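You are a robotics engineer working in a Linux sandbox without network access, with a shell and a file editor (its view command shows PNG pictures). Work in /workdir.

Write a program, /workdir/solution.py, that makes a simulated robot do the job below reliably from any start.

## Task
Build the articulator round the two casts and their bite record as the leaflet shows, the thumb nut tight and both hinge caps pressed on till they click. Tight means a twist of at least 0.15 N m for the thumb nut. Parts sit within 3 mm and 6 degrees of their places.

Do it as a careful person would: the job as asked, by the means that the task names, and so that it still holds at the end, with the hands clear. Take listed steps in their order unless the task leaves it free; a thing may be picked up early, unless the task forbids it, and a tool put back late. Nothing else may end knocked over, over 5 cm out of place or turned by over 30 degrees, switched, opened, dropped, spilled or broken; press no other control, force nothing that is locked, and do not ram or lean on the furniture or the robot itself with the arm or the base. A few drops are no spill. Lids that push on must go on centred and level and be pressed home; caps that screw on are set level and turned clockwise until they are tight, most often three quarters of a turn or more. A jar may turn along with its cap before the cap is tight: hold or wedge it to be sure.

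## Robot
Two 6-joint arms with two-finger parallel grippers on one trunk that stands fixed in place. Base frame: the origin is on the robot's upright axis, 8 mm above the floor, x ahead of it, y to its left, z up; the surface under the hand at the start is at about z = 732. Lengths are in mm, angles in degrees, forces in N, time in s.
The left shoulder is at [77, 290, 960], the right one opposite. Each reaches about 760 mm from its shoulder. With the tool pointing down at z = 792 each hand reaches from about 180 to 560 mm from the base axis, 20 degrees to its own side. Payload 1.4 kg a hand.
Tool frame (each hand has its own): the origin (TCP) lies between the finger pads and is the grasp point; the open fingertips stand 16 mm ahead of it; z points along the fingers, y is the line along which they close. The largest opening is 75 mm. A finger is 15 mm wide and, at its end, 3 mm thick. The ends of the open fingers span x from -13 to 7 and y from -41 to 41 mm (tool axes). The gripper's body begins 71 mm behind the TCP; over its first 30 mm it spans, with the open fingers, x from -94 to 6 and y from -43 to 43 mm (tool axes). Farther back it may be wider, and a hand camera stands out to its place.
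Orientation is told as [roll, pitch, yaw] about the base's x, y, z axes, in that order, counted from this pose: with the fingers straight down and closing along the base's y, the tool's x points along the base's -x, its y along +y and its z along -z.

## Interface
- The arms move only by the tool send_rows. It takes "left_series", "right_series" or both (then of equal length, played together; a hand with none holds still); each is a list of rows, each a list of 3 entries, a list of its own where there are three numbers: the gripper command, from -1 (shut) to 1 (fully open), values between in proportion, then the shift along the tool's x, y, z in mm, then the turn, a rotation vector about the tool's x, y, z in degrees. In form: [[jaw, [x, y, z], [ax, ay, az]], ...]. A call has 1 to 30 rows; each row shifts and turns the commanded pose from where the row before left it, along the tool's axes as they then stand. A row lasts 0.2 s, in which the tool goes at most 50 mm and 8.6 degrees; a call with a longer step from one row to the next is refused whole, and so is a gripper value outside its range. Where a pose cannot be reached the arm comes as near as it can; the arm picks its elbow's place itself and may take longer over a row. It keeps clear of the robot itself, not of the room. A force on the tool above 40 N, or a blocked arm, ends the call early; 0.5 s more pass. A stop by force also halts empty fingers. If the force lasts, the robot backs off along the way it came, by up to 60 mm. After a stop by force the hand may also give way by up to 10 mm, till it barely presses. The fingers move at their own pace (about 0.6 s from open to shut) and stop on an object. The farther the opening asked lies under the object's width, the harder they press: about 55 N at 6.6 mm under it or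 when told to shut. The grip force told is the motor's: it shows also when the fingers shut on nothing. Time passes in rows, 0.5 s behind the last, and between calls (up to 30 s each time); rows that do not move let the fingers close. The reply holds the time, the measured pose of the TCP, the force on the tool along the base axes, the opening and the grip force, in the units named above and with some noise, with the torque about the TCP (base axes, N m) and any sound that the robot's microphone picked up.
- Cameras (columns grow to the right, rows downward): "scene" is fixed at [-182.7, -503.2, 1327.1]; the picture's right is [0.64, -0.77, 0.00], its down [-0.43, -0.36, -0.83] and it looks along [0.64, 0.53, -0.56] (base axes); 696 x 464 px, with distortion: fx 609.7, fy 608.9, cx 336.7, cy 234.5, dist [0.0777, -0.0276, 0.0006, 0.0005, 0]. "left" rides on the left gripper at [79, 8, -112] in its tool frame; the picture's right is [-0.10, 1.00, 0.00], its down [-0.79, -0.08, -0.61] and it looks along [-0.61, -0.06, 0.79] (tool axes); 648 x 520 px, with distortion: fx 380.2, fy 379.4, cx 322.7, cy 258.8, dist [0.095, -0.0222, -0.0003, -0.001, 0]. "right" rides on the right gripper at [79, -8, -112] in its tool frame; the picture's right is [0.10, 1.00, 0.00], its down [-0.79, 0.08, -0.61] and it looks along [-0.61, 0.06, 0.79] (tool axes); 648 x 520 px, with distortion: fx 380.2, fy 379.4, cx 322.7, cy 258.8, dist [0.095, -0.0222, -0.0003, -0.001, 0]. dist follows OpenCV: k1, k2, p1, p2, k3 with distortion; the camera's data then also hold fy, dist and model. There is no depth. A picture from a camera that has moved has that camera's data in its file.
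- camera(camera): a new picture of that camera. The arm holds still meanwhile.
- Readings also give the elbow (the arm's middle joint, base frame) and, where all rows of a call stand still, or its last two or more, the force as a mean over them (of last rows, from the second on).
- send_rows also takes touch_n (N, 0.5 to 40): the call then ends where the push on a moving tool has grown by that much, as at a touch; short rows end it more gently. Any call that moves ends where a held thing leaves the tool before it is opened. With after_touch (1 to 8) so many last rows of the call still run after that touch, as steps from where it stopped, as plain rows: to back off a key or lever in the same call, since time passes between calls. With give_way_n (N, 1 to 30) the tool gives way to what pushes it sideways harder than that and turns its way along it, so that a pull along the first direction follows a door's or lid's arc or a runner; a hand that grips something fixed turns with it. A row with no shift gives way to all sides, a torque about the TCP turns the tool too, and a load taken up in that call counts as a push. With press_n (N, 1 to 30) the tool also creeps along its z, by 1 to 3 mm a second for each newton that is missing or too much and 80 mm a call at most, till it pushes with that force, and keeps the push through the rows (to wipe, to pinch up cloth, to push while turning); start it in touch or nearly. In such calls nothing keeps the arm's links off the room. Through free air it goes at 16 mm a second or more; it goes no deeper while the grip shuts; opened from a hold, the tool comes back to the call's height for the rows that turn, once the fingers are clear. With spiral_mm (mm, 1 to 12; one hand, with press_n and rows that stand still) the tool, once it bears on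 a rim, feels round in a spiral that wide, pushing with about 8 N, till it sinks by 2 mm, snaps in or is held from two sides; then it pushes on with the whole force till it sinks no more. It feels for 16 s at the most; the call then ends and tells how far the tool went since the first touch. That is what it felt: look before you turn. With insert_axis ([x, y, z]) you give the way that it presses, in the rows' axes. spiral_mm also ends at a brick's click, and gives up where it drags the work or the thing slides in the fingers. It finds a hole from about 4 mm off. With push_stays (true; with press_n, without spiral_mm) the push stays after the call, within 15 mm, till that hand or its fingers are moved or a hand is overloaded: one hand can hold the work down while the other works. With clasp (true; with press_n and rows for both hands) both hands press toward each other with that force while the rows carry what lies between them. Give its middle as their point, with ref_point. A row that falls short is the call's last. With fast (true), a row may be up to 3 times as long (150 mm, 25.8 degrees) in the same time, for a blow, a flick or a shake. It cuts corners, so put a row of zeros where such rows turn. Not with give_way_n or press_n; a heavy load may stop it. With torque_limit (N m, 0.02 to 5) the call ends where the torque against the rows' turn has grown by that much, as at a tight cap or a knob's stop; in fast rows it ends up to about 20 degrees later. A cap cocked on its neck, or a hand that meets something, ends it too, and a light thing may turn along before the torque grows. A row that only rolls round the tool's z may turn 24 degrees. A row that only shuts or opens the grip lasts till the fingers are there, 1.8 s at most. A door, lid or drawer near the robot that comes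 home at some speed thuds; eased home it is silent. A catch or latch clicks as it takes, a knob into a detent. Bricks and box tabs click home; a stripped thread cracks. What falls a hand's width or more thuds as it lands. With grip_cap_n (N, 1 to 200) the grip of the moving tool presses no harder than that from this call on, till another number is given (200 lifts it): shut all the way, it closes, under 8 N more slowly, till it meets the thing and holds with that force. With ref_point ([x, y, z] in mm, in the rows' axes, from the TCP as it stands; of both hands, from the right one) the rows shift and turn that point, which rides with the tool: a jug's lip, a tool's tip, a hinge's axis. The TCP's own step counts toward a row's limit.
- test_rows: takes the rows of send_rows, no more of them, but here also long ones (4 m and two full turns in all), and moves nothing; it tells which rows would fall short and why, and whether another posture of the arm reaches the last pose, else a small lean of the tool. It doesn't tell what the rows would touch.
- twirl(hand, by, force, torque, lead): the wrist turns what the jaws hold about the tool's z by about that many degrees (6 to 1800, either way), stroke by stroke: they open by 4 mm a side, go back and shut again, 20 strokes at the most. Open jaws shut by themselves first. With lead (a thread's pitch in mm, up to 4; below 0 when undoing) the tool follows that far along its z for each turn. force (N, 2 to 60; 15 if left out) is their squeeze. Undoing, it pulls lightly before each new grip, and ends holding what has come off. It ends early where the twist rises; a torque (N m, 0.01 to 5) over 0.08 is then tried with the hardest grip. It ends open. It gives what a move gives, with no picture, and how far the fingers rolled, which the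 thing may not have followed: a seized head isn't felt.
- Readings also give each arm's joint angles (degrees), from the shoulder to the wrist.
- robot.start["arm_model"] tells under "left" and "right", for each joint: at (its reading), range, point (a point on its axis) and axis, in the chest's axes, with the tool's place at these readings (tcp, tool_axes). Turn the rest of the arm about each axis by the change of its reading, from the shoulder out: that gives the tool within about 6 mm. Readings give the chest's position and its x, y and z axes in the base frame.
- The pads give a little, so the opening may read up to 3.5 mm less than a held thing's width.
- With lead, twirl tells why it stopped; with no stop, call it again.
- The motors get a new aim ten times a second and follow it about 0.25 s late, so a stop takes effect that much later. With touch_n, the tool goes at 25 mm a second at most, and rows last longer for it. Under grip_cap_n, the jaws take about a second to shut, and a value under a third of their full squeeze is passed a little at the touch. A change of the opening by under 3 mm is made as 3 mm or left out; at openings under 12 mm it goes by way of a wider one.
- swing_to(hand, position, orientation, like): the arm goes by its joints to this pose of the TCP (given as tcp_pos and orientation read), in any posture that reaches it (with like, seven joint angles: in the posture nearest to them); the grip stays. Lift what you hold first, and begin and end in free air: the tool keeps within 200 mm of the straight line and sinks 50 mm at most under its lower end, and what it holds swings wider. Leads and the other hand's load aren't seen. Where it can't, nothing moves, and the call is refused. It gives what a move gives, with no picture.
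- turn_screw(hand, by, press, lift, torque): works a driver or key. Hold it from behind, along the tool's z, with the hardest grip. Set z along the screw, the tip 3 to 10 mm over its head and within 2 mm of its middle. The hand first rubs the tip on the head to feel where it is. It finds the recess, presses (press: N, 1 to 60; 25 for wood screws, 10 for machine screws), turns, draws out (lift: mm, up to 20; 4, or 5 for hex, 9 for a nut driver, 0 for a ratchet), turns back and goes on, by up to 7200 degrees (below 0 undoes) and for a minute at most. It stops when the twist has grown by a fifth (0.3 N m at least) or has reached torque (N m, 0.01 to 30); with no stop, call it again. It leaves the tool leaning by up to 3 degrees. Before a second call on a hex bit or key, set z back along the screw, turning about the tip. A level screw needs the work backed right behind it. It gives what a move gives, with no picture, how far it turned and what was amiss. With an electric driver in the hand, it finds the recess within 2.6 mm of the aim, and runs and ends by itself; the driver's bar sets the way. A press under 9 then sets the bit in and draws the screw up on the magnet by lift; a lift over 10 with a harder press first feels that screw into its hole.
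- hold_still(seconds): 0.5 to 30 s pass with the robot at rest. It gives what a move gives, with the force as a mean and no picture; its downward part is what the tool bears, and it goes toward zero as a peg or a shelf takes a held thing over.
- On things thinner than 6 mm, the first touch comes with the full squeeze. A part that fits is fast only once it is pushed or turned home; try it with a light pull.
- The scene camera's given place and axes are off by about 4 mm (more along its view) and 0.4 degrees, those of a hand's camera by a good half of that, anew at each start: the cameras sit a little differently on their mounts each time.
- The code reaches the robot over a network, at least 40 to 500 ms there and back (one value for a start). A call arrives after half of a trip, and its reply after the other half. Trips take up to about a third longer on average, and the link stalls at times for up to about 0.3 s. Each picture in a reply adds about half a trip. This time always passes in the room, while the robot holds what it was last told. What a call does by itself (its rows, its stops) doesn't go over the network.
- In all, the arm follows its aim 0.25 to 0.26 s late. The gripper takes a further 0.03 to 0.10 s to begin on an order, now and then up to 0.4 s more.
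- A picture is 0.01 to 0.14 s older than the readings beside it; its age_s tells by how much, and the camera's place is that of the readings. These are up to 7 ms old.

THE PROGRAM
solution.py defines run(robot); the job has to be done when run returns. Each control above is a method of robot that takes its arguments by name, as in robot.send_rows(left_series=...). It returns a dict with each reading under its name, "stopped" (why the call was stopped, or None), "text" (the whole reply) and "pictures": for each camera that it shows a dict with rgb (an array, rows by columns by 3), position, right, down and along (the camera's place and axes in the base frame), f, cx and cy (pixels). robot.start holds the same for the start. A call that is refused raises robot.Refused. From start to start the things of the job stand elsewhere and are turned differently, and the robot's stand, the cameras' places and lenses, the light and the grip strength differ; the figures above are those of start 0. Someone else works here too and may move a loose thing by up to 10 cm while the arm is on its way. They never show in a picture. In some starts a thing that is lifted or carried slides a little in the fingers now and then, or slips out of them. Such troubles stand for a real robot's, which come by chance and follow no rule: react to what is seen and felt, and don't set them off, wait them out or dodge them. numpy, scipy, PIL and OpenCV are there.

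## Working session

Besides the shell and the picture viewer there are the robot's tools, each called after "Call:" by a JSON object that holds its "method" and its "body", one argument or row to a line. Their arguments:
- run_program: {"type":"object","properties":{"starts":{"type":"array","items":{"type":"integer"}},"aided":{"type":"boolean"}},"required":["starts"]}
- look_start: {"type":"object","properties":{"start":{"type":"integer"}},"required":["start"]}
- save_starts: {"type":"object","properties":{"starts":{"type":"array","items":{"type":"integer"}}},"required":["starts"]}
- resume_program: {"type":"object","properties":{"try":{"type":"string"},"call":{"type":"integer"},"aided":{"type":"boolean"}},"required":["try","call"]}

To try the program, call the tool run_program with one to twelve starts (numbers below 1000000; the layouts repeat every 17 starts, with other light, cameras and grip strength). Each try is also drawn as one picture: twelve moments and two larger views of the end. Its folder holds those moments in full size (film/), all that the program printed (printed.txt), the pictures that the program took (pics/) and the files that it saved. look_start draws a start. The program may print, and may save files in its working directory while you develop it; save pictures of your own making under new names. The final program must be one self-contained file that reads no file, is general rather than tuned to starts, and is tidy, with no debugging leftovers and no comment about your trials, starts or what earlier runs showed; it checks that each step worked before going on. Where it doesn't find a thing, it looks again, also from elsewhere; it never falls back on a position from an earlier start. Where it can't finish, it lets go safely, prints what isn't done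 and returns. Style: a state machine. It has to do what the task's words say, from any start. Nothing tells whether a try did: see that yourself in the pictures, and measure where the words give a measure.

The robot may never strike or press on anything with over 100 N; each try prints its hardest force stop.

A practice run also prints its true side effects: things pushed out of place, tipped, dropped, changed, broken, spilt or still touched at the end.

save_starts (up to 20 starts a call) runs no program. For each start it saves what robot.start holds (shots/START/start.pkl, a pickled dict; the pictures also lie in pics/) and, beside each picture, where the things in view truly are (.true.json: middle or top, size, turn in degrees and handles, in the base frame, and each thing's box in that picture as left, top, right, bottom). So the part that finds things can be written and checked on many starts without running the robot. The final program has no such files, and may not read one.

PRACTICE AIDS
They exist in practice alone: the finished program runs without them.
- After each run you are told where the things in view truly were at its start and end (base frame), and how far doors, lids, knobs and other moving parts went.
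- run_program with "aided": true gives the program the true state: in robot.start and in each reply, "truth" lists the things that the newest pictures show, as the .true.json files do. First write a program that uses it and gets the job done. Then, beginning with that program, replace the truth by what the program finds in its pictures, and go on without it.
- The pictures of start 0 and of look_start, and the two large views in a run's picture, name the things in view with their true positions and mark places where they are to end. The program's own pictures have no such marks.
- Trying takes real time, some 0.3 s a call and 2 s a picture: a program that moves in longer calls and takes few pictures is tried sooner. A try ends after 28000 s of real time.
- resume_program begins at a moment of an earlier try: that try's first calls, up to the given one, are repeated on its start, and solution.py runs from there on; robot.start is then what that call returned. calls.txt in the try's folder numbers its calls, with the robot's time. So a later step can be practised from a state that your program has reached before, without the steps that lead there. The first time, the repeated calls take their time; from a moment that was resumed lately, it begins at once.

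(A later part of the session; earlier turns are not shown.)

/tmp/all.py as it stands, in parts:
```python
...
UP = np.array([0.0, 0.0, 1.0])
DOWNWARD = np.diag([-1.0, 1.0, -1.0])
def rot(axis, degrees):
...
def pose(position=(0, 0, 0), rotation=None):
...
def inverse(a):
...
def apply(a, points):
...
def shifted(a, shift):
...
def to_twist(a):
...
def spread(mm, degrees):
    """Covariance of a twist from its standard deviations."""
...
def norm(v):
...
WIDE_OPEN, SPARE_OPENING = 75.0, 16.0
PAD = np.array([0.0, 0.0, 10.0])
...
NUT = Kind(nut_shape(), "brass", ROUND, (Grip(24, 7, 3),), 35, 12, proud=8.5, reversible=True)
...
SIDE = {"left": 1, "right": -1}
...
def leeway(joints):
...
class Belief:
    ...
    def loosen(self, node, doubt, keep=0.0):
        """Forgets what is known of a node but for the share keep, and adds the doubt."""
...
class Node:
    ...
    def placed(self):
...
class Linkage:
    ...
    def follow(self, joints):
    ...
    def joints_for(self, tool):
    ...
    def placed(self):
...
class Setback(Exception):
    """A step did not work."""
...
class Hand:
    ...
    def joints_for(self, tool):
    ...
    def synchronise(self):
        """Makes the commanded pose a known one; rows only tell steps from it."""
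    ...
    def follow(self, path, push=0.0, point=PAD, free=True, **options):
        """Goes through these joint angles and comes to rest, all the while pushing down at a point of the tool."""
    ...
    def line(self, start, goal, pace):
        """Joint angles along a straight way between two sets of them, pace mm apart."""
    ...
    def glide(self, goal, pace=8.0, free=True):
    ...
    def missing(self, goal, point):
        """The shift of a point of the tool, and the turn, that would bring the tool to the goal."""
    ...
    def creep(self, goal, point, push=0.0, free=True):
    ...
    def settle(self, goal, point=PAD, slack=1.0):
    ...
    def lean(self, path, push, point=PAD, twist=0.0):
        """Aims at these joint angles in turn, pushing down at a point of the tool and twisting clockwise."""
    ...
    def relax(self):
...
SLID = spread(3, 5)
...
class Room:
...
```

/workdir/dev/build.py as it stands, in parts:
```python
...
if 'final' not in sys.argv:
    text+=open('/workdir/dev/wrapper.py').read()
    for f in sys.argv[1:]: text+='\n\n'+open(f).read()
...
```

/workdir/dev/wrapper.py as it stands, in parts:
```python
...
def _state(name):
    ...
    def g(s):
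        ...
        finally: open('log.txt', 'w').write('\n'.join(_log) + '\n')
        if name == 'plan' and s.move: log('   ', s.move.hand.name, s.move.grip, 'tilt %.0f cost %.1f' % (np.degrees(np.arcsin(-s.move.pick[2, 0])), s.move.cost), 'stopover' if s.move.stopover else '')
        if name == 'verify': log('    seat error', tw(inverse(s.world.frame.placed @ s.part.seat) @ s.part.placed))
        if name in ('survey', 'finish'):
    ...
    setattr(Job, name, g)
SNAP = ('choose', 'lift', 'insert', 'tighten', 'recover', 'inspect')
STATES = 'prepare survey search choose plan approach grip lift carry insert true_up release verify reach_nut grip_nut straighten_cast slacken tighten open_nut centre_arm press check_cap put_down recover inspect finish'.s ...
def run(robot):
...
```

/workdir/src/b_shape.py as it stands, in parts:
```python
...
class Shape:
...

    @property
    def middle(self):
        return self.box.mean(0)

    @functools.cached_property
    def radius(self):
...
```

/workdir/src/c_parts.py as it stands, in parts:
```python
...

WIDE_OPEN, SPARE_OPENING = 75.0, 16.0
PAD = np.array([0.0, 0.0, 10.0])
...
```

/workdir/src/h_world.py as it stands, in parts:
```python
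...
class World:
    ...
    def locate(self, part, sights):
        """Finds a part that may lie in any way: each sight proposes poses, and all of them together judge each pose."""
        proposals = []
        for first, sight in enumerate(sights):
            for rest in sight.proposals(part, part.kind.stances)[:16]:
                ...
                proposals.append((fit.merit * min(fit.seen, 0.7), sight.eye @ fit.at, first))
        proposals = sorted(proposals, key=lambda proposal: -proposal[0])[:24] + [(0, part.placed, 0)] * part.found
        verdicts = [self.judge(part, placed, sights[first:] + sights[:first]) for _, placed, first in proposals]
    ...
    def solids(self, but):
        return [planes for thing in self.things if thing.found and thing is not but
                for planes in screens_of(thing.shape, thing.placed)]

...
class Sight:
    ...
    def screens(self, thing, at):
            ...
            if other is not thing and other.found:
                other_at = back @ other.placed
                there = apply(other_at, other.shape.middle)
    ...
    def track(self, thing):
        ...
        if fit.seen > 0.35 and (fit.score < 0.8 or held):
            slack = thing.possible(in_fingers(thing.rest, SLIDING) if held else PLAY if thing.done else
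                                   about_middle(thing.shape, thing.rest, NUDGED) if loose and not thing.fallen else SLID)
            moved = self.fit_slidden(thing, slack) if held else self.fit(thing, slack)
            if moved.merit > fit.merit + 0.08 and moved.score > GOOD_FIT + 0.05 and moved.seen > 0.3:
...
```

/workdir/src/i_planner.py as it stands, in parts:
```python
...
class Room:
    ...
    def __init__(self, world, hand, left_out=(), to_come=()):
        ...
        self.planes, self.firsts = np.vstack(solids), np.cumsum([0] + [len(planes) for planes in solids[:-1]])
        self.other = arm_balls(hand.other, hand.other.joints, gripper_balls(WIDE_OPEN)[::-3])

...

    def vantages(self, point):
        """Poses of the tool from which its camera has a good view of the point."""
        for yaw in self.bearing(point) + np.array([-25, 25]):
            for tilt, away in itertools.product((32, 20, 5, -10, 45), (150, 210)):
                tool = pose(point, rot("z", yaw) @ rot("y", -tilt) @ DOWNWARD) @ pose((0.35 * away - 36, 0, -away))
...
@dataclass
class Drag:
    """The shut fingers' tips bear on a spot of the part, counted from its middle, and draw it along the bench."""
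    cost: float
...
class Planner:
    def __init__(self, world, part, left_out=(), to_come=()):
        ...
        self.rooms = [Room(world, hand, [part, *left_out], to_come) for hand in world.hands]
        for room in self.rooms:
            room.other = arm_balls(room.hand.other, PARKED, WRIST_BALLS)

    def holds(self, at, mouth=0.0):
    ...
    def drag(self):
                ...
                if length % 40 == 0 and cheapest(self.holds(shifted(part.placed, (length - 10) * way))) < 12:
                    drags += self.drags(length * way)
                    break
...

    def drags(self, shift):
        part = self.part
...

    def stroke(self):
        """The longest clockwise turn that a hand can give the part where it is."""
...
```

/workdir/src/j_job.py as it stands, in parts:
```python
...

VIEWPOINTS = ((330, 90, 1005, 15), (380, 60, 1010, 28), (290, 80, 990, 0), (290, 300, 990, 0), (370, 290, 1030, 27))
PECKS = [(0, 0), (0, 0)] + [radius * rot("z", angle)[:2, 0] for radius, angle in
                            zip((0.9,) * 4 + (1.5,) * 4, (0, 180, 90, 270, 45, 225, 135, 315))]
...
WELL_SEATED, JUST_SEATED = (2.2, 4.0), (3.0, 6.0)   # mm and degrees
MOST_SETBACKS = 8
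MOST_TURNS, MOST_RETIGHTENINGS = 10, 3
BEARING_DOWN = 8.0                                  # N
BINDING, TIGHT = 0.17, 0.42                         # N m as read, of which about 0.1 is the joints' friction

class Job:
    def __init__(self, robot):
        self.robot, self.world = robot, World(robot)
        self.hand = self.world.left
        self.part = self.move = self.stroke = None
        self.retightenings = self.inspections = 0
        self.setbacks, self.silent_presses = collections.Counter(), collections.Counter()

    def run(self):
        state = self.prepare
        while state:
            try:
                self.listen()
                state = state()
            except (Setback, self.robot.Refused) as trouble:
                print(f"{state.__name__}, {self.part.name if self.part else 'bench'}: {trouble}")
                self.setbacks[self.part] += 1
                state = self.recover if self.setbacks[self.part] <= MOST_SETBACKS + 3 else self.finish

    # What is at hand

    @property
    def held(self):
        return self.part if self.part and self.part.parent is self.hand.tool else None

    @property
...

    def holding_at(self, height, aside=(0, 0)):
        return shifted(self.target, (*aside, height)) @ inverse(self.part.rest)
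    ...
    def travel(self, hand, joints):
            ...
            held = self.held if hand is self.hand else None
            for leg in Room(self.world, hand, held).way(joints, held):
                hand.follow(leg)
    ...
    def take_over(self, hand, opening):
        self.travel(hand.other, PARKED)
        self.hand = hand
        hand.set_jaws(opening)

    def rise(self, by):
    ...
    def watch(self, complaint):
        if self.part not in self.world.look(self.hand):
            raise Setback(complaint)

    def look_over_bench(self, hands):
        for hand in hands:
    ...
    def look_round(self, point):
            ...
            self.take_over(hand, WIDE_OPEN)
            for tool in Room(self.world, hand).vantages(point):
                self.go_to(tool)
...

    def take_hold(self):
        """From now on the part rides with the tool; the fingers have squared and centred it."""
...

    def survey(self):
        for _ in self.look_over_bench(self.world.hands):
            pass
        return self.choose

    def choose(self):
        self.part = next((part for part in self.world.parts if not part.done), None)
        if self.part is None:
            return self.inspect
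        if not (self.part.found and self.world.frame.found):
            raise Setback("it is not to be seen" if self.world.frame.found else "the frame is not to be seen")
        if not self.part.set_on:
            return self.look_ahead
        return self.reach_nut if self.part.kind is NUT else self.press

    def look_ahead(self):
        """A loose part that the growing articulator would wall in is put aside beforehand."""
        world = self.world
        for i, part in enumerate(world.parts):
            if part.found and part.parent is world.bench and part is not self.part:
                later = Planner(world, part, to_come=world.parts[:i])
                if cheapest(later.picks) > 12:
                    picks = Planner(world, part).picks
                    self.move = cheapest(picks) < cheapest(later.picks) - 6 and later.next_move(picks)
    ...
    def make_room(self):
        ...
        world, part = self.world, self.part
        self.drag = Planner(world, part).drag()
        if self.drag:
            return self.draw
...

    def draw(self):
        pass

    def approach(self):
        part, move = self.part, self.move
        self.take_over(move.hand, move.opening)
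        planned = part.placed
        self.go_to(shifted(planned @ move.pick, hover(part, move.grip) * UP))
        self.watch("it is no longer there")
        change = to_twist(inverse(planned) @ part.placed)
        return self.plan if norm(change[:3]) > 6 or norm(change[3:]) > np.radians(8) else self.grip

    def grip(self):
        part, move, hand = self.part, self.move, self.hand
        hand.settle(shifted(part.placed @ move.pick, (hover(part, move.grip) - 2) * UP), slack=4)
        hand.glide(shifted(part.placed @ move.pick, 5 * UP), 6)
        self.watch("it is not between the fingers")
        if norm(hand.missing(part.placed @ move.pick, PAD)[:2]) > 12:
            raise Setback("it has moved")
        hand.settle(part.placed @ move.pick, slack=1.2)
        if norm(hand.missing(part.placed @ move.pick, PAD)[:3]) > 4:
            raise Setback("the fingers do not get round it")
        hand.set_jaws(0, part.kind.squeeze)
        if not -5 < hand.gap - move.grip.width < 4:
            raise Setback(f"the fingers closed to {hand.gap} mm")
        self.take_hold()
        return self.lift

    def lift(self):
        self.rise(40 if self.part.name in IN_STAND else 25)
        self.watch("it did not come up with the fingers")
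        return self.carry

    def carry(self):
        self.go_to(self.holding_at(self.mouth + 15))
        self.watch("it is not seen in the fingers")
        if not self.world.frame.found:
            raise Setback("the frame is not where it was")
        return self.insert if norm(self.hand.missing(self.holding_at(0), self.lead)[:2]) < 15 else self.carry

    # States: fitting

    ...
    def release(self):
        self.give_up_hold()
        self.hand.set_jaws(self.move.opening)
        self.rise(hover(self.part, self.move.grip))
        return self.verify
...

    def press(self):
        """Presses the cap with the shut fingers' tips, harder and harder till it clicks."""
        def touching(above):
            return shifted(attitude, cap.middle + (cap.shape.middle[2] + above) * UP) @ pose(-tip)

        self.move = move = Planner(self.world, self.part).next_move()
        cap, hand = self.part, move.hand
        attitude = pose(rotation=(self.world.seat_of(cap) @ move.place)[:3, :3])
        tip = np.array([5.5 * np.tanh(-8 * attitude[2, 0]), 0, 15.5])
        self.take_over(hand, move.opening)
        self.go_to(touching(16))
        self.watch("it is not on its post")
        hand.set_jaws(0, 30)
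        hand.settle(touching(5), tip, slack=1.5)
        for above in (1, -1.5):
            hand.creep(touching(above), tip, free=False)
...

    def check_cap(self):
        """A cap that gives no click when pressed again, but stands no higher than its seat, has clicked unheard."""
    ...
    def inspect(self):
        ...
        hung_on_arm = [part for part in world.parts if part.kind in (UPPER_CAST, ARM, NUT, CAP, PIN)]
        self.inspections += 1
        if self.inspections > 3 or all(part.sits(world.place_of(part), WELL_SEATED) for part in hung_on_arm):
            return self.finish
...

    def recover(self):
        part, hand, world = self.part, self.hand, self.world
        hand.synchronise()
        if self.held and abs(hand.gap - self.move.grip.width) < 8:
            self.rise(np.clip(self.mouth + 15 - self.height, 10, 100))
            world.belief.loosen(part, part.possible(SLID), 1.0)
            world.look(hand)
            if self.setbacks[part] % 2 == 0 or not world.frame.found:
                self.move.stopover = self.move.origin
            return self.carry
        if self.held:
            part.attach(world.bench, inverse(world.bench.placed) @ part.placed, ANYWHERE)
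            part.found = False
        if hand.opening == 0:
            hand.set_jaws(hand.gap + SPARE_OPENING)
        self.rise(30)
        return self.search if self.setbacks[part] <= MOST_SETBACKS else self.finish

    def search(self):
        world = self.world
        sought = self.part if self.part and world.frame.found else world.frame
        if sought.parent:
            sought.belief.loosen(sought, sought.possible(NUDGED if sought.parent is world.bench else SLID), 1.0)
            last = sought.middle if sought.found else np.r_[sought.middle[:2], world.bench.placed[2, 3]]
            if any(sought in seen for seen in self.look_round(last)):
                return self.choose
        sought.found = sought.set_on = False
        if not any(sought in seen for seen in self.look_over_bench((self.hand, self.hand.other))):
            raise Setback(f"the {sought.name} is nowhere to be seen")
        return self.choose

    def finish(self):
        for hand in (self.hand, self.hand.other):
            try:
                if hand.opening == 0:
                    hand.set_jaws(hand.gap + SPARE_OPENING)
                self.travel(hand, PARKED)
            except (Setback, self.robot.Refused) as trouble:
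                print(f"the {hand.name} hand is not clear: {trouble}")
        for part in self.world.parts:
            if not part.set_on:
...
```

```bash
cd /workdir/dev && cat > /tmp/e1.py <<'EOF'
from ed import *
J='j_job.py'
sub(J,'MOST_SETBACKS = 8\nMOST_TURNS, MOST_RETIGHTENINGS = 10, 3\n','MOST_SETBACKS, MOST_VISITS = 10, 60\nMOST_TURNS, MOST_RETIGHTENINGS = 10, 3\n')
sub(J,'BEARING_DOWN = 8.0                                  # N','BEARING_DOWN, DRAWING = 8.0, 4.0                    # N')
between(J,'class Job:','    # What is at hand','''class Job:
    def __init__(self, robot):
        self.robot, self.world = robot, World(robot)
        self.hand = self.world.left
        self.part = self.move = self.touch = self.stroke = None
        self.retightenings = 0
        self.visits, self.setbacks, self.silent_presses = (collections.Counter() for _ in range(3))

    def run(self):
        state = self.prepare
        while state:
            self.visits[state.__name__, self.part] += 1
            if self.visits[state.__name__, self.part] > MOST_VISITS:
                state = self.finish
            try:
                self.listen()
                state = state()
            except (Setback, self.robot.Refused) as trouble:
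                print(f"{state.__name__}, {self.part.name if self.part else 'bench'}: {trouble}")
                self.setbacks[self.part] += 1
                if state in (self.approach, self.grip, self.insert):
                    self.part.mishaps[self.move.hand, self.move.grip, self.move.tilt] += 1.5
                state = self.recover if self.setbacks[self.part] <= MOST_SETBACKS + 3 else self.finish

''')
between(J,'''    @property
    def mouth(self):''','''    @property
    def lead(self):''','''    @property
    def mouth(self):
        return self.mouth_of(self.move.stopover[0] if self.move.stopover else self.world.frame)

''')
between(J,'''    @property
    def height(self):''','''    @property
    def skew(self):''','''    @property
    def height(self):
        return self.height_over(self.target)

''')
sub(J,'''    def holding_at(self''','''    def mouth_of(self, holder):
        return {self.world.bench: 0, self.world.stand: 25}.get(holder, self.part.kind.mouth)

    def height_over(self, place):
        return apply(self.part.placed - place, self.part.kind.lead)[2]

    def holding_at(self''')
sub(J,'Room(self.world, hand, held).way','Room(self.world, hand, [held]).way')
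sub(J,'if self.part not in self.world.look(self.hand):','if self.part not in self.world.look(self.hand).confirmed:')
between(J,'    def look_over_bench(self','    def take_hold(self','''    def look_round(self, point, distances=NEAR):
        for hand in (self.hand, self.hand.other):
            for tool in Room(self.world, hand, alone=True).vantages(point, distances):
                self.take_over(hand, WIDE_OPEN)
                self.go_to(tool)
                yield self.world.look(hand)

    def touch_down(self):
        """Sets the shut fingers' tips on the part; gives the point of them that bears."""
        def tips(above):
            return touching(touch.attitude, self.part.middle + touch.spot + above * UP)

        touch, hand, tip = self.touch, self.touch.hand, fingertip(self.touch.attitude)
        self.take_over(hand, HALF_OPEN)
        self.go_to(tips(16))
        self.watch("it is not under the fingers")
        hand.set_jaws(0, 30)
        hand.settle(tips(5), tip, slack=1.5)
        for above in (1, -1.5):
            hand.creep(tips(above), tip, free=False)
        return tip

    def lift_off(self):
        self.hand.relax()
        self.rise(20)
        self.hand.set_jaws(HALF_OPEN)

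''')
sub(J,'''        self.hand = hand
        hand.set_jaws(opening)''','''        self.hand = hand
        if hand.opening != opening:
            hand.set_jaws(opening)''')
sub(J,'PECKS = [','NEAR, FAR = (150, 210), (270, 220, 170)             # mm between the fingers and what the camera looks at\nPECKS = [')
sub('b_shape.py','WIDE_OPEN, SPARE_OPENING = 75.0, 16.0','WIDE_OPEN, HALF_OPEN, SPARE_OPENING = 75.0, 42.0, 16.0')
between(J,'    def survey(self','    def look_ahead(self','''    def survey(self):
        for hand in self.world.hands:
            self.take_over(hand, WIDE_OPEN)
            for x, y, z, tilt in VIEWPOINTS:
                self.go_to(pose((x, SIDE[hand.name] * y, z), rot("y", -tilt) @ DOWNWARD))
                self.world.look(hand)
        return self.choose

    def choose(self):
        """A part that is missing is sought at once, and again when its turn has come."""
        world = self.world
        due = next((part for part in world.parts if not part.done), None)
        self.part = next((thing for thing in (world.frame, *world.parts) if not thing.found
                          and (thing in (world.frame, due) or thing.set_on or not self.visits["search", thing])), due)
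        if self.part is None:
            return self.inspect
        if not self.part.found:
            return self.search
        if not self.part.set_on:
            return self.look_ahead
        return self.reach_nut if self.part.kind is NUT else self.press

''')
sub(J,'''        self.drag = Planner(world, part).drag()
        if self.drag:''','''        self.touch = Planner(world, part).drag()
        if self.touch:''')
between(J,'    def draw(self):','    # States: fitting','''    def draw(self):
        part, tip = self.part, self.touch_down()
        hand, start = self.hand, self.hand.tool.placed
        hand.lean([hand.joints], DRAWING, tip)
        hand.follow(hand.line(hand.joints, hand.joints_for(shifted(hand.tool.placed, self.touch.shift)), 4), DRAWING, tip, False)
        drawn = shifted(part.placed, apply(hand.tool.placed - start, tip) * [1, 1, 0])
        part.rest = inverse(part.parent.placed) @ drawn
        part.unsettle()
        self.lift_off()
        self.watch("it did not follow the fingers")
        return self.choose

    def approach(self):
        part, move = self.part, self.move
        self.take_over(move.hand, move.grip.opening)
        planned = part.placed
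        self.go_to(shifted(planned @ move.pick, hover(part.shape, planned, planned @ move.pick) * UP))
        self.watch("it is no longer there")
        change = to_twist(inverse(planned @ move.pick) @ part.placed @ move.pick)
        return self.choose if norm(change[:3]) > 6 or norm(change[3:]) > np.radians(8) else self.grip

    def grip(self):
        part, move, hand = self.part, self.move, self.hand
        clear = hover(part.shape, part.placed, part.placed @ move.pick)
        hand.settle(shifted(part.placed @ move.pick, (clear - 2) * UP), slack=4)
        hand.glide(shifted(part.placed @ move.pick, 5 * UP), 6)
        self.watch("it is not between the fingers")
        if norm(hand.missing(part.placed @ move.pick, PAD)[[0, 1, 5]] * [1, 1, 30]) > 12:
            raise Setback("it has moved")
        hand.settle(part.placed @ move.pick, slack=1.2)
        if norm(hand.missing(part.placed @ move.pick, PAD)[:3]) > 4:
            raise Setback("the fingers do not get round it")
        hand.set_jaws(0, part.kind.squeeze)
        if not -5 < hand.gap - move.grip.width < 4:
            raise Setback(f"the fingers closed to {hand.gap} mm")
        self.take_hold()
        return self.lift

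    def lift(self):
        holder, rest = self.move.origin
        self.rise(np.clip(self.mouth_of(holder) + 25 - self.height_over(holder.placed @ rest), 10, 120))
        self.watch("it did not come up with the fingers")
        return self.carry if self.height_over(holder.placed @ rest) > self.mouth_of(holder) + 12 else self.lift

    def carry(self):
        part, move = self.part, self.move
        slide = to_twist(pose(-PAD) @ part.rest @ move.place @ pose(PAD))
        if norm(slide * [1, 1, 1, 40, 40, 40]) > 5:
            if Room(self.world, self.hand, [part]).cost(self.holding_at(0), self.mouth + 15, move.grip.opening) > 14:
                return self.turn_back
        return self.bring

    def turn_back(self):
        """The part is put down to be gripped anew."""
        self.move.stopover = Planner(self.world, self.part).resting_place(self.move)
        return self.bring

    def bring(self):
        self.go_to(self.holding_at(self.mouth + 15))
        self.watch("it is not seen in the fingers")
        if not (self.world.frame.found or self.move.stopover):
            raise Setback("the frame is not where it was")
        off = self.hand.missing(self.holding_at(self.mouth + 15), self.lead)
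        return self.insert if norm(off * [1, 1, 1, 80, 80, 80]) < 12 else self.carry

''')
sub(J,'''        self.hand.set_jaws(self.move.opening)
        self.rise(hover(self.part, self.move.grip))''','''        self.hand.set_jaws(self.move.grip.opening)
        self.rise(hover(self.part.shape, self.part.placed, self.hand.tool.placed))''')
between(J,'    def press(self):','    def check_cap(self','''    def press(self):
        """Presses the cap with the shut fingers' tips, harder and harder till it clicks."""
        self.touch = min(Planner(self.world, self.part).touches(np.zeros(3)), key=lambda touch: touch.cost, default=None)
        if not self.touch:
            raise Setback("neither hand gets at it")
        tip = self.touch_down()
        for force in range(6, 36, 4):
            self.hand.lean([self.hand.joints], force, tip)
            self.listen()
            if self.part.fastened:
                break
        self.lift_off()
        return self.check_cap

''')
sub(J,'''        self.inspections += 1
        if self.inspections > 3 or''','''        if self.visits["inspect", None] > 3 or''')
between(J,'    def recover(self):','    def finish(self','''    def recover(self):
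        part, hand, world = self.part, self.hand, self.world
        hand.synchronise()
        if self.held and hand.gap > self.move.grip.width / 3:
            self.rise(np.clip(self.mouth + 15 - self.height, 10, 100))
            world.belief.loosen(part, part.possible(SLID), 1.0)
            world.look(hand)
            return self.carry if self.setbacks[part] % 2 and world.frame.found else self.turn_back
        if self.held:
            part.attach(world.bench, inverse(world.bench.placed) @ part.placed, ANYWHERE)
            part.found, part.fallen = False, True
        if hand.opening == 0:
            hand.set_jaws(hand.gap + SPARE_OPENING)
        self.rise(30)
        return self.search if self.setbacks[part] <= MOST_SETBACKS else self.finish

    def search(self):
        """Looks round where the thing last was, and from there on all over the bench."""
        world = self.world
        if world.site is None:
            return self.survey
        sought = self.part or world.frame
        last = (sought if sought.parent else world.frame).middle
        if sought.found:
            sought.unsettle()
        else:
            last[2] = world.bench.placed[2, 3]
        spots = apply(world.site, list(itertools.product((-110, 60, 230), range(-420, 421, 168), [0])))
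        for spot, distances in [(last, NEAR)] * sought.found + [(spot, FAR) for spot in (last, *spots[np.argsort(norm(spots - last))])]:
            sights = []
            for sight in self.look_round(spot, distances):
                if sought in sight.confirmed:
                    return self.choose
                sights.append(sight)
            sought.found = sought.set_on = sought.fastened = False
            if sought.parent and sought is not world.frame and world.locate(sought, sights):
                return self.choose
        if sought is not self.part or sought is world.frame or sought is self.due:
            raise Setback(f"the {sought.name} is nowhere to be seen")
        return self.choose

''')
EOF
python3 /tmp/e1.py 2>&1 || PYTHONPATH=. python3 /tmp/e1.py
```

```text
Traceback (most recent call last):
  File "/tmp/e1.py", line 1, in <module>
    from ed import *
ModuleNotFoundError: No module named 'ed'
EDIT FAILED b_shape.py 0 WIDE_OPEN, SPARE_OPENING = 75.0, 16.0
```

```bash
cd /workdir/dev && grep -n "WIDE_OPEN, " ../src/*.py | head -3; cat > /tmp/e2.py <<'EOF'
from ed import *
J='j_job.py';P='i_planner.py';W='h_world.py'
sub('c_parts.py','WIDE_OPEN, SPARE_OPENING = 75.0, 16.0','WIDE_OPEN, HALF_OPEN, SPARE_OPENING = 75.0, 42.0, 16.0')
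sub(J,'Room(self.world, hand, alone=True)','Room(self.world, hand)')
sub(P,'arm_balls(hand.other, hand.other.joints, gripper_balls(WIDE_OPEN)[::-3])','arm_balls(hand.other, PARKED, WRIST_BALLS)')
sub(P,'''        for room in self.rooms:
            room.other = arm_balls(room.hand.other, PARKED, WRIST_BALLS)
''','')
sub(P,'def vantages(self, point):','def vantages(self, point, distances):')
sub(P,'itertools.product((32, 20, 5, -10, 45), (150, 210))','itertools.product((32, 20, 5, -10, 45), distances)')
sub(P,'''class Drag:
    """The shut fingers' tips bear on a spot of the part, counted from its middle, and draw it along the bench."""''','''class Touch:
    """The shut fingers' tips bear on a spot of the part, counted from its middle, and may draw it along by a shift."""''')
sub(P,'drags += self.drags(length * way)','drags += self.touches(length * way)')
between(P,'    def drags(self, shift):','    def stroke(self','''    def touches(self, shift):
        part = self.part
        spot = (top_of(part.shape, part.placed) - part.middle[2]) * UP - 3 * unit(shift)
        for room, swing, lean, roll in itertools.product(self.rooms, range(-50, 51, 25), (10, 22, 32, 40, 48, 55), range(-90, 91, 30)):
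            attitude = rot("z", room.bearing(part.middle) + swing) @ rot("y", -lean) @ rot("z", roll) @ DOWNWARD
            cost = norm(shift) / 20 + (lean / 50) ** 2 + abs(attitude[2, 1])
            for share in (0, 1, 0.5):
                if cost < np.inf:
                    cost += room.cost(touching(attitude, part.middle + spot + share * shift), 16, 0) / 2
            if cost < np.inf:
                yield Touch(cost, room.hand, attitude, spot, shift)

''')
sub(J,'''        due = next((part for part in world.parts if not part.done), None)
        self.part = next((thing for thing in (world.frame, *world.parts) if not thing.found
                          and (thing in (world.frame, due) or thing.set_on or not self.visits["search", thing])), due)''','''        missing = (thing for thing in (world.frame, *world.parts) if not thing.found)
        self.part = next((thing for thing in missing if thing is world.frame or not self.visits["search", thing]), self.due)''')
sub(J,'''    @property
    def held(self):''','''    @property
    def due(self):
        return next((part for part in self.world.parts if not part.done), None)

    @property
    def held(self):''')
between(J,'    def search(self):','    def finish(self','''    def look_again(self):
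        sought = self.part
        if sought and sought.found:
            sought.unsettle()
            if not any(sought in sight.confirmed for sight in self.look_round(sought.middle)):
                sought.found = sought.set_on = sought.fastened = False
        return self.choose

    def search(self):
        """Looks round where the thing last was, and from there on all over the bench."""
        world, sought = self.world, self.part
        if world.site is None:
            return self.survey if self.visits["search", sought] < 4 else self.finish
        last = np.r_[(sought if sought.parent else world.frame).middle[:2], world.bench.placed[2, 3]]
        spots = apply(world.site, list(itertools.product((-110, 60, 230), range(-420, 421, 168), [0])))
        for spot in (last, *spots[np.argsort(norm(spots - last))]):
            sights = list(itertools.takewhile(lambda _: not sought.found, self.look_round(spot, FAR)))
            if sought.found or (sought.parent and sought is not world.frame and world.locate(sought, sights)):
                return self.choose
        print(f"the {sought.name} is nowhere to be seen")
        return self.choose if self.visits["search", sought] < 3 else self.finish

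''')
sub(J,'return self.search if self.setbacks[part] <= MOST_SETBACKS','return self.look_again if self.setbacks[part] <= MOST_SETBACKS')
sub(J,'''        for hand in self.world.hands:
            self.take_over(hand, WIDE_OPEN)
            for x, y, z, tilt in VIEWPOINTS:
                self.go_to(pose((x, SIDE[hand.name] * y, z), rot("y", -tilt) @ DOWNWARD))''','''        swing = (0, -15, 15, -28)[self.visits["search", self.world.frame]]
        for hand in self.world.hands:
            self.take_over(hand, WIDE_OPEN)
            side = SIDE[hand.name]
            for x, y, z, yaw, tilt in VIEWPOINTS:
                self.go_to(pose((x, side * y, z), rot("z", side * (yaw + swing)) @ rot("y", -tilt) @ DOWNWARD))''')
between(J,'VIEWPOINTS = (','NEAR, FAR','''VIEWPOINTS = ((330, 90, 1005, 0, 15), (380, 60, 1010, 0, 28), (290, 80, 990, 0, 0), (290, 300, 990, 0, 0),
              (370, 290, 1030, 0, 27), (400, 370, 1030, 20, 20))
''')
sub(W,'''    @property
    def middle(self):
        return apply(self.placed, self.shape.middle)
''','''    def unsettle(self):
        self.belief.loosen(self, self.slack, 1.0)

    @property
    def slack(self):
        """How it may have moved unnoticed."""
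        standing = self.parent.parent is None and not self.fallen
        return self.possible(PLAY if self.done else about_middle(self.shape, self.rest, NUDGED) if standing else SLID)

    @property
    def middle(self):
        return apply(self.placed, self.shape.middle)
''')
sub(W,'''            slack = thing.possible(in_fingers(thing.rest, SLIDING) if held else PLAY if thing.done else
                                   about_middle(thing.shape, thing.rest, NUDGED) if loose and not thing.fallen else SLID)
''','''            slack = thing.possible(in_fingers(thing.rest, SLIDING)) if held else thing.slack
''')
sub(W,'''        proposals = []
        for first, sight''','''        proposals, part.fallen = [], True
        for first, sight''')
sub(W,' + [(0, part.placed, 0)] * part.found',' + [(0, part.placed, 0)]')
sub(W,'''if thing.found and thing is not but
''','''if thing.found and but not in (thing, thing.parent)
''')
sub(W,'other_at = back @ other.placed','other_at = at @ other.rest if other.parent is thing else back @ other.placed')
D='dev/wrapper.py'
sub(D,"'prepare survey search choose plan approach grip lift carry insert","'prepare survey search look_again choose look_ahead make_room draw turn_back bring plan approach grip lift carry insert")
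between(D,"        if name == 'plan' and s.move","        if name == 'verify'","""        if name in ('plan', 'look_ahead', 'make_room') and out == s.approach: log('   ', s.part.name, s.move.hand.name, s.move.grip, 'tilt %.0f cost %.1f' % (s.move.tilt, s.move.cost), 'stopover' if s.move.stopover else '')
        if name in ('make_room', 'press') and s.touch: log('    touch', s.touch.hand.name, 'cost %.1f lean %.0f' % (s.touch.cost, 180 - tilt_of(s.touch.attitude)), s.touch.shift)
        if name in ('search', 'draw') and s.part.parent: log('    now', s.part.found, s.part.middle, 'tilt %.0f' % tilt_of(s.part.placed))
""")
sub(D,"SNAP = ('choose', 'lift',","SNAP = ('choose', 'search', 'lift',")
EOF
PYTHONPATH=. python3 /tmp/e2.py; cd ..; python3 dev/build.py && python3 -m pyflakes solution.py 2>/dev/null | head; cat dev/plan_test.py | head -70
```

```text
../src/c_parts.py:5:WIDE_OPEN, SPARE_OPENING = 75.0, 16.0
../src/g_hand.py:25:        self.opening, self.squeeze = WIDE_OPEN, 30.0
2510 lines
"""python3 plan_test.py N... (0-16 real layouts, >=100 synthetic)"""
from lib import *
NAMES={'articulator frame':['frame'],'articulator leaflet':['leaflet'],'post stand':['stand'],'incisal table':['incisal table'],'mounting plate':['mounting plate'],'yellow lower cast':['lower cast'],'bite record':['bite record'],'green upper cast':['upper cast'],'articulator arm':['arm'],'thumb nut':['thumb nut'],'hinge cap':['left cap','right cap']}
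LAY=pickle.load(open('/workdir/dev/layouts.pkl','rb'))
class Fake:
    start=pickle.load(open('/workdir/shots/0/start.pkl','rb'))
def poses(n):
    if n<17:
        P={nm:upright(*x['centre'][:2],0,x['yaw']+90) for k,names in NAMES.items() for x,nm in zip(LAY[n].get(k,[]),names)}
        P.setdefault('leaflet',P['frame']@pose((245,0,0)));return P,LAY[n]['articulator frame'][0]['centre'][2]-14
    r=np.random.default_rng(n);P,tz=poses(r.integers(17));F=P['frame']=P['frame']@upright(*r.normal(0,(15,25)),0,r.normal(0,2))
    def rel(nm): Q=poses(r.integers(17))[0];return inverse(Q['frame'])@Q[nm]
    kinds={s[0]:s[1] for s in STEPS};kinds.update(frame=FRAME,leaflet=LEAFLET,stand=STAND)
    out={'frame':F,'leaflet':F@rel('leaflet')}
    for nm in ['stand','arm','upper cast','lower cast','mounting plate','bite record','incisal table','left cap','right cap','thumb nut']:
        for _ in range(2000):
            src=r.choice(['left cap','right cap','thumb nut','incisal table']) if kinds[nm].period==ROUND and r.random()<.4 else nm
            a=F@rel(src);a=shifted(a,np.r_[r.normal(0,25,2),0])@upright(0,0,0,r.normal(0,5) if nm=='stand' else r.uniform(0,360))
            sk=apply(a,kinds[nm].shape.skin);sk[:,2]=12;loc=apply(inverse(F),sk)
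            d=min(norm(a[:2,3]-[60,s*300]) for s in(1,-1))
            if outside([p for k,b in out.items() for p in screens_of(kinds[k].shape,b)],sk).min()>22 and loc[:,0].min()>-185 and loc[:,1].min()>-470 and loc[:,1].max()<390 and loc[:,0].max()<315 and d<(615 if nm=='stand' else 720): break
        out[nm]=a
    return out,tz
def make(n):
    w=World(Fake());P,tz=poses(n);w.bench.rest=pose((0,0,tz))
    for nm,a in P.items(): t=w.named[nm];t.attach(w.bench,a,spread(1,1));t.found=True
    w.site=w.frame.placed;w.fill_stand() if hasattr(w,'fill_stand') else Sight(w,w.left,None).fill_stand()
    for h in w.hands: h.linkage.follow(PARKED.copy())
    return w
def short(p): return p.name.split()[0][0]+p.name.split()[-1][:3]
def play(w,p,m):
    h=m.hand;s='%s:%s%.0f/%.0f'%(short(p),h.name[0],m.tilt,m.cost)
    dest=m.stopover[0].placed@m.stopover[1] if m.stopover else w.seat_of(p)
    try:
        if np.abs(h.other.joints-PARKED).max()>1: Room(w,h.other).way(PARKED)
    except Setback: s+='(NOPARK)'
    h.other.linkage.follow(PARKED.copy())
    try:
        h.reply=dict(h.reply);h.reply[h.name+'_finger_gap']=m.grip.opening
        t=p.placed@m.pick;g=h.joints_for(shifted(t,hover(p.shape,p.placed,t)*UP));Room(w,h).way(g);h.linkage.follow(h.joints_for(shifted(t,(40 if p.parent is w.stand else 25)*UP)))
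    except Setback as e: s+='(NOWAY1)'
    try:
        p.attach(h.tool,inverse(m.place),spread(1,1));h.reply[h.name+'_finger_gap']=m.grip.width
        g=h.joints_for(shifted(dest@m.place,((0 if m.stopover and m.stopover[0] is w.bench else p.kind.mouth)+15)*UP));Room(w,h,[p]).way(g,p)
    except Setback as e: s+='(NOWAY2)'
    h.linkage.follow(h.joints_for(shifted(dest@m.place,hover(p.shape,dest,dest@m.place)*UP)));h.reply[h.name+'_finger_gap']=m.grip.opening
    p.attach(*(m.stopover or (w.frame,p.seat)),spread(1,1));p.set_on=p.fastened=not m.stopover
    return s+('>t%.0f'%tilt_of(dest) if m.stopover else '')
def job(w,upto=None):
    j=Job.__new__(Job);j.world=w;out=[];j.setbacks=collections.Counter()
    for _ in range(30 if upto is None else 7):
        p=j.part=next((p for p in w.parts[:upto] if not p.done),None)
        if not p: break
        state=j.look_ahead
        try:
            while state.__name__ not in('approach','draw'): state=state()
            if state==j.draw: d=j.drag;out.append('DRAG %s %s/%.0f'%(short(p),d.shift[:2].round(),d.cost));p.rest=shifted(p.rest,d.shift)
            else: out.append(play(w,j.part,j.move))
            if p.kind is NUT and p.done: s=Planner(w,p).stroke();out.append('s%.0f'%(s.first-s.last))
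        except Setback as e:
            out.append('FAIL %s %s'%(short(p),p.middle[:2].round()));p.attach(w.frame,p.seat,spread(1,1));p.set_on=p.fastened=True
    return out
if __name__=='__main__':
  for n in map(int,sys.argv[1:]):
    w=make(n);t0=time.time();print(n,w.frame.placed[:2,3].round(),' '.join(job(w)),'%.0fs'%(time.time()-t0),flush=True)
```

```bash
cd /workdir/dev && cat > /tmp/e3.py <<'EOF'
from ed import *
sub('j_job.py','return self.survey if self.visits["search", sought] < 4','return self.prepare if self.visits["search", sought] < 4')
sub('dev/plan_test.py','d=j.drag','d=j.touch')
EOF
PYTHONPATH=. python3 /tmp/e3.py; cat > /tmp/t1.py <<'EOF'
from plan_test import *
w=make(2)
for h in w.hands[1:]:
  s=SIDE[h.name]
  for sw in (0,-15,15,-28):
    print(sw,[(round(leeway(q:=h.joints_for(pose((x,s*y,z),rot('z',s*(yaw+sw))@rot('y',-t)@DOWNWARD)))),round(Room(w,h).clearance(q,gripper_balls(75)))) for x,y,z,yaw,t in VIEWPOINTS])
for n in (0,3,7,11,16):
  w=make(n)
  for p in w.parts[:11]: p.attach(w.frame,p.seat,spread(1,1));p.set_on=True
  for p in w.parts[9:11]:
    t0=time.time();t=min(Planner(w,p).touches(np.zeros(3)),key=lambda t:t.cost);print(n,p.name,t.hand.name,round(t.cost,1),round(180-tilt_of(t.attitude)),t.attitude[2].round(2),round(time.time()-t0,1))
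w=make(2)
spots=apply(w.site,list(itertools.product((-110,60,230),range(-420,421,168),[0])))
print([sum(len(list(Room(w,h).vantages(s,FAR))) for h in w.hands) for s in spots])
EOF
PYTHONPATH=. python3 /tmp/t1.py; python3 plan_test.py 16 13
```

```text
16 [535. 101.] itab:l12/0 mpla:l24/2 lcas:l24/2 brec:l24/3 ucas:l24/1 lpos:r44/14>t0 lpos:l36/2 rpos:r49/9 aarm:l49/5 tnut:r49/3 s128 ipin:r54/10>t87 DRAG lcap [-20. -35.]/7 lcap:r49/15>t0 lcap:l36/1 rcap:r49/2 ipin:r54/3 17s
13 [455.  97.] rcap:l24/6>t0 itab:l0/0 mpla:l0/0 lcas:l12/0 brec:l0/2 ucas:l24/1 lpos:r36/7>t0 lpos:l24/1 rpos:r36/2 aarm:l24/2 tnut:l24/1 s216 lcap:l44/2 rcap:l24/1 ipin:r36/1 16sTraceback (most recent call last):
  File "/tmp/t1.py", line 1, in <module>
    from plan_test import *
  File "/workdir/dev/plan_test.py", line 2, in <module>
    from lib import *
  File "/workdir/dev/lib.py", line 4, in <module>
    for _f in sorted(glob.glob(_here+'/../src/*.py')): exec(compile(open(_f).read(),_f,'exec'))
                                                       ~~~~^^^^^^^^^^^^^^^^^^^^^^^^^^^^^^^^^^^^
  File "/workdir/dev/../src/a_geometry.py", line 7, in <module>
    import cv2
ModuleNotFoundError: No module named 'cv2'
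```

```bash
cd /workdir/dev && cat > /workdir/dev/py <<'EOF'
#!/bin/bash
cd /workdir/dev; PYTHONPATH=/workdir/dev:$PYTHONPATH exec python3 "$@"
EOF
chmod +x py; ./py /tmp/t1.py
```

```text
0 [(13, 108), (23, 97), (4, 108), (6, 116), (14, 145), (16, 88)]
-15 [(15, 109), (28, 102), (3, 105), (6, 105), (14, 145), (16, 89)]
15 [(10, 105), (15, 107), (4, 104), (6, 105), (14, 148), (15, 90)]
-28 [(16, 110), (30, 108), (3, 97), (6, 97), (15, 145), (15, 89)]
0 left cap left 0.0 10 [-0.17  0.   -0.98] 2.2
0 right cap left 0.2 22 [-0.37  0.   -0.93] 2.6
3 left cap left 0.6 40 [-0.64  0.   -0.77] 1.2
3 right cap right 0.7 40 [-0.64  0.   -0.77] 1.4
7 left cap left 0.2 22 [-0.37  0.   -0.93] 2.1
7 right cap left 0.4 32 [-0.53  0.   -0.85] 2.3
11 left cap left 0.0 10 [-0.17  0.   -0.98] 1.8
11 right cap left 0.1 10 [-0.17  0.   -0.98] 2.3
16 left cap left 0.4 32 [-0.53  0.   -0.85] 1.2
16 right cap left 0.6 40 [-0.64  0.   -0.77] 1.2
[3, 4, 4, 4, 4, 3, 2, 4, 4, 4, 4, 2, 2, 2, 4, 4, 2, 2]
```

```bash
cd /workdir && python3 dev/build.py
```

```text
2510 lines
```

Call:
{"method": "run_program", "body": {
  "starts": [1,2,13,16],
  "aided": true
}}

```text
start 1: the program ran to its end; ended at 1613 s after 901 calls; force stops 1, the hardest at 40 N; side effects: none; picture: runs/026_start1/film.png
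truly, at the start (base frame, mm): incisal table middle [300.0, -17.0, 749.0], turned -88.0 degrees; mounting plate middle [465.0, 201.0, 748.0], turned -85.0 degrees; yellow lower cast middle [465.0, 368.0, 758.0], turned -159.0 degrees; bite record middle [553.0, 265.0, 744.0], turned -99.0 degrees; green upper cast middle [390.0, 241.0, 768.0], turned 94.0 degrees; fork post middle [568.0, -138.0, 805.0], turned -101.0 degrees; fork post middle [548.0, -236.0, 805.0], turned -101.0 degrees; articulator arm middle [428.0, -171.0, 744.0], turned 179.0 degrees; incisal pin middle [558.0, -189.0, 800.0], turned -101.0 degrees; hinge cap middle [302.0, -140.0, 746.0], turned -120.0 degrees; hinge cap middle [473.0, -391.0, 746.0], turned 164.0 degrees; thumb nut middle [369.0, -351.0, 745.0], turned 25.0 degrees; articulator frame middle [462.0, 57.0, 752.0], turned -90.0 degrees; post stand middle [558.0, -187.0, 753.0], turned -101.0 degrees; articulator leaflet middle [711.0, 57.0, 871.0], turned -90.0 degrees
truly, at the end (base frame, mm): incisal table middle [400.0, 57.0, 759.0], turned -71.0 degrees; mounting plate middle [471.0, 57.0, 758.0], turned -91.0 degrees; yellow lower cast middle [471.0, 56.0, 781.0], turned -91.0 degrees; bite record middle [468.0, 57.0, 802.0], turned -92.0 degrees; green upper cast middle [470.0, 57.0, 834.0], turned -90.0 degrees; fork post middle [528.0, 112.0, 803.0], turned -90.0 degrees; fork post middle [528.0, 2.0, 803.0], turned -90.0 degrees; articulator arm middle [460.0, 57.0, 846.0], turned -89.0 degrees; incisal pin middle [399.0, 57.0, 820.0], turned -83.0 degrees; hinge cap middle [527.0, 112.0, 861.0], turned -76.0 degrees; hinge cap middle [528.0, 2.0, 861.0], turned -143.0 degrees; thumb nut middle [471.0, 57.0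, 859.0], turned 55.0 degrees; disinfectant spray bottle trigger middle [585.0, -562.0, 1088.0], turned to -0.0 degrees (shut 0.0, open 20.0); disinfectant spray bottle middle [585.0, -593.0, 1020.0], turned -90.0 degrees; post stand middle [554.0, -187.0, 753.0], turned -102.0 degrees
truly, parts that move: disinfectant spray bottle trigger turns from 0 (shut) to 20 (open) degrees: -0 at the start, -0 to -0 on the way, -0 at the end
press, right cap: stopped: stopped in row 2 (right hand): the force on the tool passed its limit at 40 N (the readings are from after the stop); the commanded pose is now the measured one
calls 901 pics 187 clock 1612 cpu 160

start 2: the program ran to its end; ended at 1662 s after 908 calls; force stops 0; side effects: none; picture: runs/026_start2/film.png
truly, at the start (base frame, mm): incisal table middle [363.0, 120.0, 755.0], turned 28.0 degrees; mounting plate middle [459.0, 166.0, 754.0], turned -92.0 degrees; yellow lower cast middle [439.0, 263.0, 764.0], turned 55.0 degrees; bite record middle [325.0, 293.0, 749.0], turned 116.0 degrees; green upper cast middle [549.0, 162.0, 774.0], turned -101.0 degrees; fork post middle [563.0, -285.0, 811.0], turned -94.0 degrees; fork post middle [556.0, -385.0, 811.0], turned -94.0 degrees; articulator arm middle [405.0, -202.0, 750.0], turned -97.0 degrees; incisal pin middle [560.0, -337.0, 806.0], turned -94.0 degrees; hinge cap middle [470.0, -313.0, 751.0], turned 94.0 degrees; hinge cap middle [481.0, -450.0, 751.0], turned -65.0 degrees; thumb nut middle [308.0, -66.0, 751.0], turned 131.0 degrees; post stand middle [560.0, -335.0, 759.0], turned -94.0 degrees; articulator frame middle [447.0, -7.0, 758.0], turned -94.0 degrees; articulator leaflet middle [698.0, -22.0, 877.0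], turned -95.0 degrees
truly, at the end (base frame, mm): incisal table middle [385.0, -2.0, 765.0], turned 11.0 degrees; mounting plate middle [456.0, -7.0, 764.0], turned -95.0 degrees; yellow lower cast middle [456.0, -7.0, 787.0], turned -96.0 degrees; bite record middle [452.0, -7.0, 808.0], turned -96.0 degrees; green upper cast middle [455.0, -7.0, 840.0], turned -95.0 degrees; fork post middle [517.0, 44.0, 809.0], turned -94.0 degrees; fork post middle [509.0, -66.0, 809.0], turned -95.0 degrees; articulator arm middle [445.0, -6.0, 852.0], turned -94.0 degrees; incisal pin middle [385.0, -2.0, 826.0], turned -30.0 degrees; hinge cap middle [517.0, 44.0, 867.0], turned 126.0 degrees; hinge cap middle [509.0, -66.0, 867.0], turned -18.0 degrees; thumb nut middle [455.0, -7.0, 865.0], turned 129.0 degrees; disinfectant spray bottle trigger middle [524.0, -633.0, 1094.0], turned to -0.0 degrees (shut 0.0, open 20.0); disinfectant spray bottle middle [522.0, -664.0, 1026.0], turned -94.0 degrees; post stand middle [557.0, -335.0, 759.0], turned -93.0 degrees
truly, parts that move: disinfectant spray bottle trigger turns from 0 (shut) to 20 (open) degrees: -0 at the start, -0 to -0 on the way, -0 at the end
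verify, upper cast: it does not sit right
calls 908 pics 181 clock 1662 cpu 167

start 13: the program ran to its end; ended at 1700 s after 870 calls; force stops 0; side effects: none; picture: runs/026_start13/film.png
truly, at the start (base frame, mm): incisal table middle [339.0, 265.0, 755.0], turned -87.0 degrees; mounting plate middle [442.0, 340.0, 754.0], turned -111.0 degrees; yellow lower cast middle [337.0, 421.0, 764.0], turned -55.0 degrees; bite record middle [569.0, 382.0, 750.0], turned 108.0 degrees; green upper cast middle [561.0, 232.0, 774.0], turned -88.0 degrees; fork post middle [561.0, -168.0, 811.0], turned -81.0 degrees; fork post middle [576.0, -267.0, 811.0], turned -81.0 degrees; articulator arm middle [406.0, -96.0, 750.0], turned -75.0 degrees; incisal pin middle [570.0, -220.0, 806.0], turned -81.0 degrees; hinge cap middle [570.0, -93.0, 752.0], turned 155.0 degrees; hinge cap middle [570.0, 40.0, 752.0], turned 159.0 degrees; thumb nut middle [452.0, 213.0, 751.0], turned 98.0 degrees; model molar middle [367.0, 684.0, 774.0], turned -90.0 degrees; model tongue middle [445.0, 592.0, 765.0], turned -90.0 degrees; model incisor middle [419.0, 684.0, 776.0], turned -90.0 degrees; model canine middle [471.0, 684.0, 778.0], turned -90.0 degrees
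truly, at the end (base frame, mm): incisal table middle [392.0, 97.0, 765.0], turned -124.0 degrees; mounting plate middle [464.0, 97.0, 764.0], turned -91.0 degrees; yellow lower cast middle [463.0, 97.0, 787.0], turned -92.0 degrees; bite record middle [460.0, 96.0, 808.0], turned -92.0 degrees; green upper cast middle [463.0, 97.0, 840.0], turned -91.0 degrees; fork post middle [521.0, 152.0, 809.0], turned -89.0 degrees; fork post middle [521.0, 42.0, 809.0], turned -90.0 degrees; articulator arm middle [454.0, 98.0, 852.0], turned -90.0 degrees; incisal pin middle [393.0, 97.0, 826.0], turned -39.0 degrees; hinge cap middle [521.0, 42.0, 867.0], turned 162.0 degrees; hinge cap middle [521.0, 152.0, 867.0], turned 163.0 degrees; thumb nut middle [464.0, 97.0, 865.0], turned 69.0 degrees; disinfectant spray bottle middle [578.0, -553.0, 1027.0], turned -90.0 degrees; model tongue middle [445.0, 592.0, 765.0], turned -90.0 degrees; post stand middle [563.0, -219.0, 759.0], turned -80.0 degrees; model canine middle [471.0, 684.0, 778.0], turned -90.0 degrees
truly, parts that move: disinfectant spray bottle trigger turns from 0 (shut) to 20 (open) degrees: -0 at the start, -0 to -0 on the way, -0 at the end
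calls 870 pics 176 clock 1700 cpu 172

start 16: the program ran to its end; ended at 1975 s after 1060 calls; force stops 0; side effects: none; picture: runs/026_start16/film.png
truly, at the start (base frame, mm): incisal table middle [518.0, 441.0, 746.0], turned 60.0 degrees; mounting plate middle [532.0, 302.0, 745.0], turned -3.0 degrees; yellow lower cast middle [427.0, 285.0, 754.0], turned 174.0 degrees; bite record middle [410.0, 387.0, 740.0], turned 90.0 degrees; green upper cast middle [616.0, 298.0, 765.0], turned -84.0 degrees; fork post middle [649.0, -94.0, 802.0], turned -81.0 degrees; fork post middle [665.0, -192.0, 802.0], turned -81.0 degrees; articulator arm middle [505.0, -83.0, 741.0], turned -76.0 degrees; incisal pin middle [658.0, -145.0, 797.0], turned -81.0 degrees; hinge cap middle [753.0, -143.0, 742.0], turned -141.0 degrees; hinge cap middle [509.0, -224.0, 742.0], turned 77.0 degrees; thumb nut middle [610.0, -340.0, 742.0], turned 16.0 degrees; articulator frame middle [535.0, 101.0, 749.0], turned -86.0 degrees; disinfectant spray bottle middle [705.0, -538.0, 1017.0], turned -86.0 degrees; disinfectant spray bottle trigger middle [702.0, -507.0, 1085.0], turned to -0.0 degrees (shut 0.0, open 20.0)
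truly, at the end (base frame, mm): incisal table middle [473.0, 97.0, 756.0], turned 22.0 degrees; mounting plate middle [544.0, 102.0, 755.0], turned -87.0 degrees; yellow lower cast middle [544.0, 102.0, 777.0], turned -88.0 degrees; bite record middle [540.0, 103.0, 799.0], turned -87.0 degrees; green upper cast middle [543.0, 102.0, 830.0], turned -86.0 degrees; fork post middle [597.0, 161.0, 800.0], turned -86.0 degrees; fork post middle [605.0, 51.0, 800.0], turned -86.0 degrees; articulator arm middle [534.0, 102.0, 843.0], turned -86.0 degrees; incisal pin middle [435.0, -22.0, 742.0], turned -151.0 degrees; hinge cap middle [732.0, -162.0, 742.0], turned -140.0 degrees; hinge cap middle [597.0, 161.0, 857.0], turned 139.0 degrees; thumb nut middle [544.0, 102.0, 856.0], turned 89.0 degrees; model tongue middle [490.0, 595.0, 756.0], turned -86.0 degrees; model molar middle [406.0, 680.0, 764.0], turned -86.0 degrees; disinfectant spray bottle trigger middle [702.0, -507.0, 1085.0], turned to -0.0 degrees (shut 0.0, open 20.0); model incisor middle [458.0, 684.0, 767.0], turned -86.0 degrees
truly, parts that move: disinfectant spray bottle trigger turns from 0 (shut) to 20 (open) degrees: -0 at the start, -0 to -0 on the way, -0 at the end
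verify, upper cast: it does not sit right
grip, right cap: it is not between the fingers
grip, right cap: it is not between the fingers
grip, right cap: it is not between the fingers
grip, right cap: it is not between the fingers
approach, right cap: it is no longer there
grip, right cap: it is not between the fingers
grip, right cap: it is not between the fingers
grip, right cap: it is not between the fingers
grip, right cap: it is not between the fingers
grip, right cap: it is not between the fingers
grip, right cap: it is not between the fingers
not done: the right cap is not fitted
not done: the incisal pin is not fitted
calls 1060 pics 226 clock 1974 cpu 195
```

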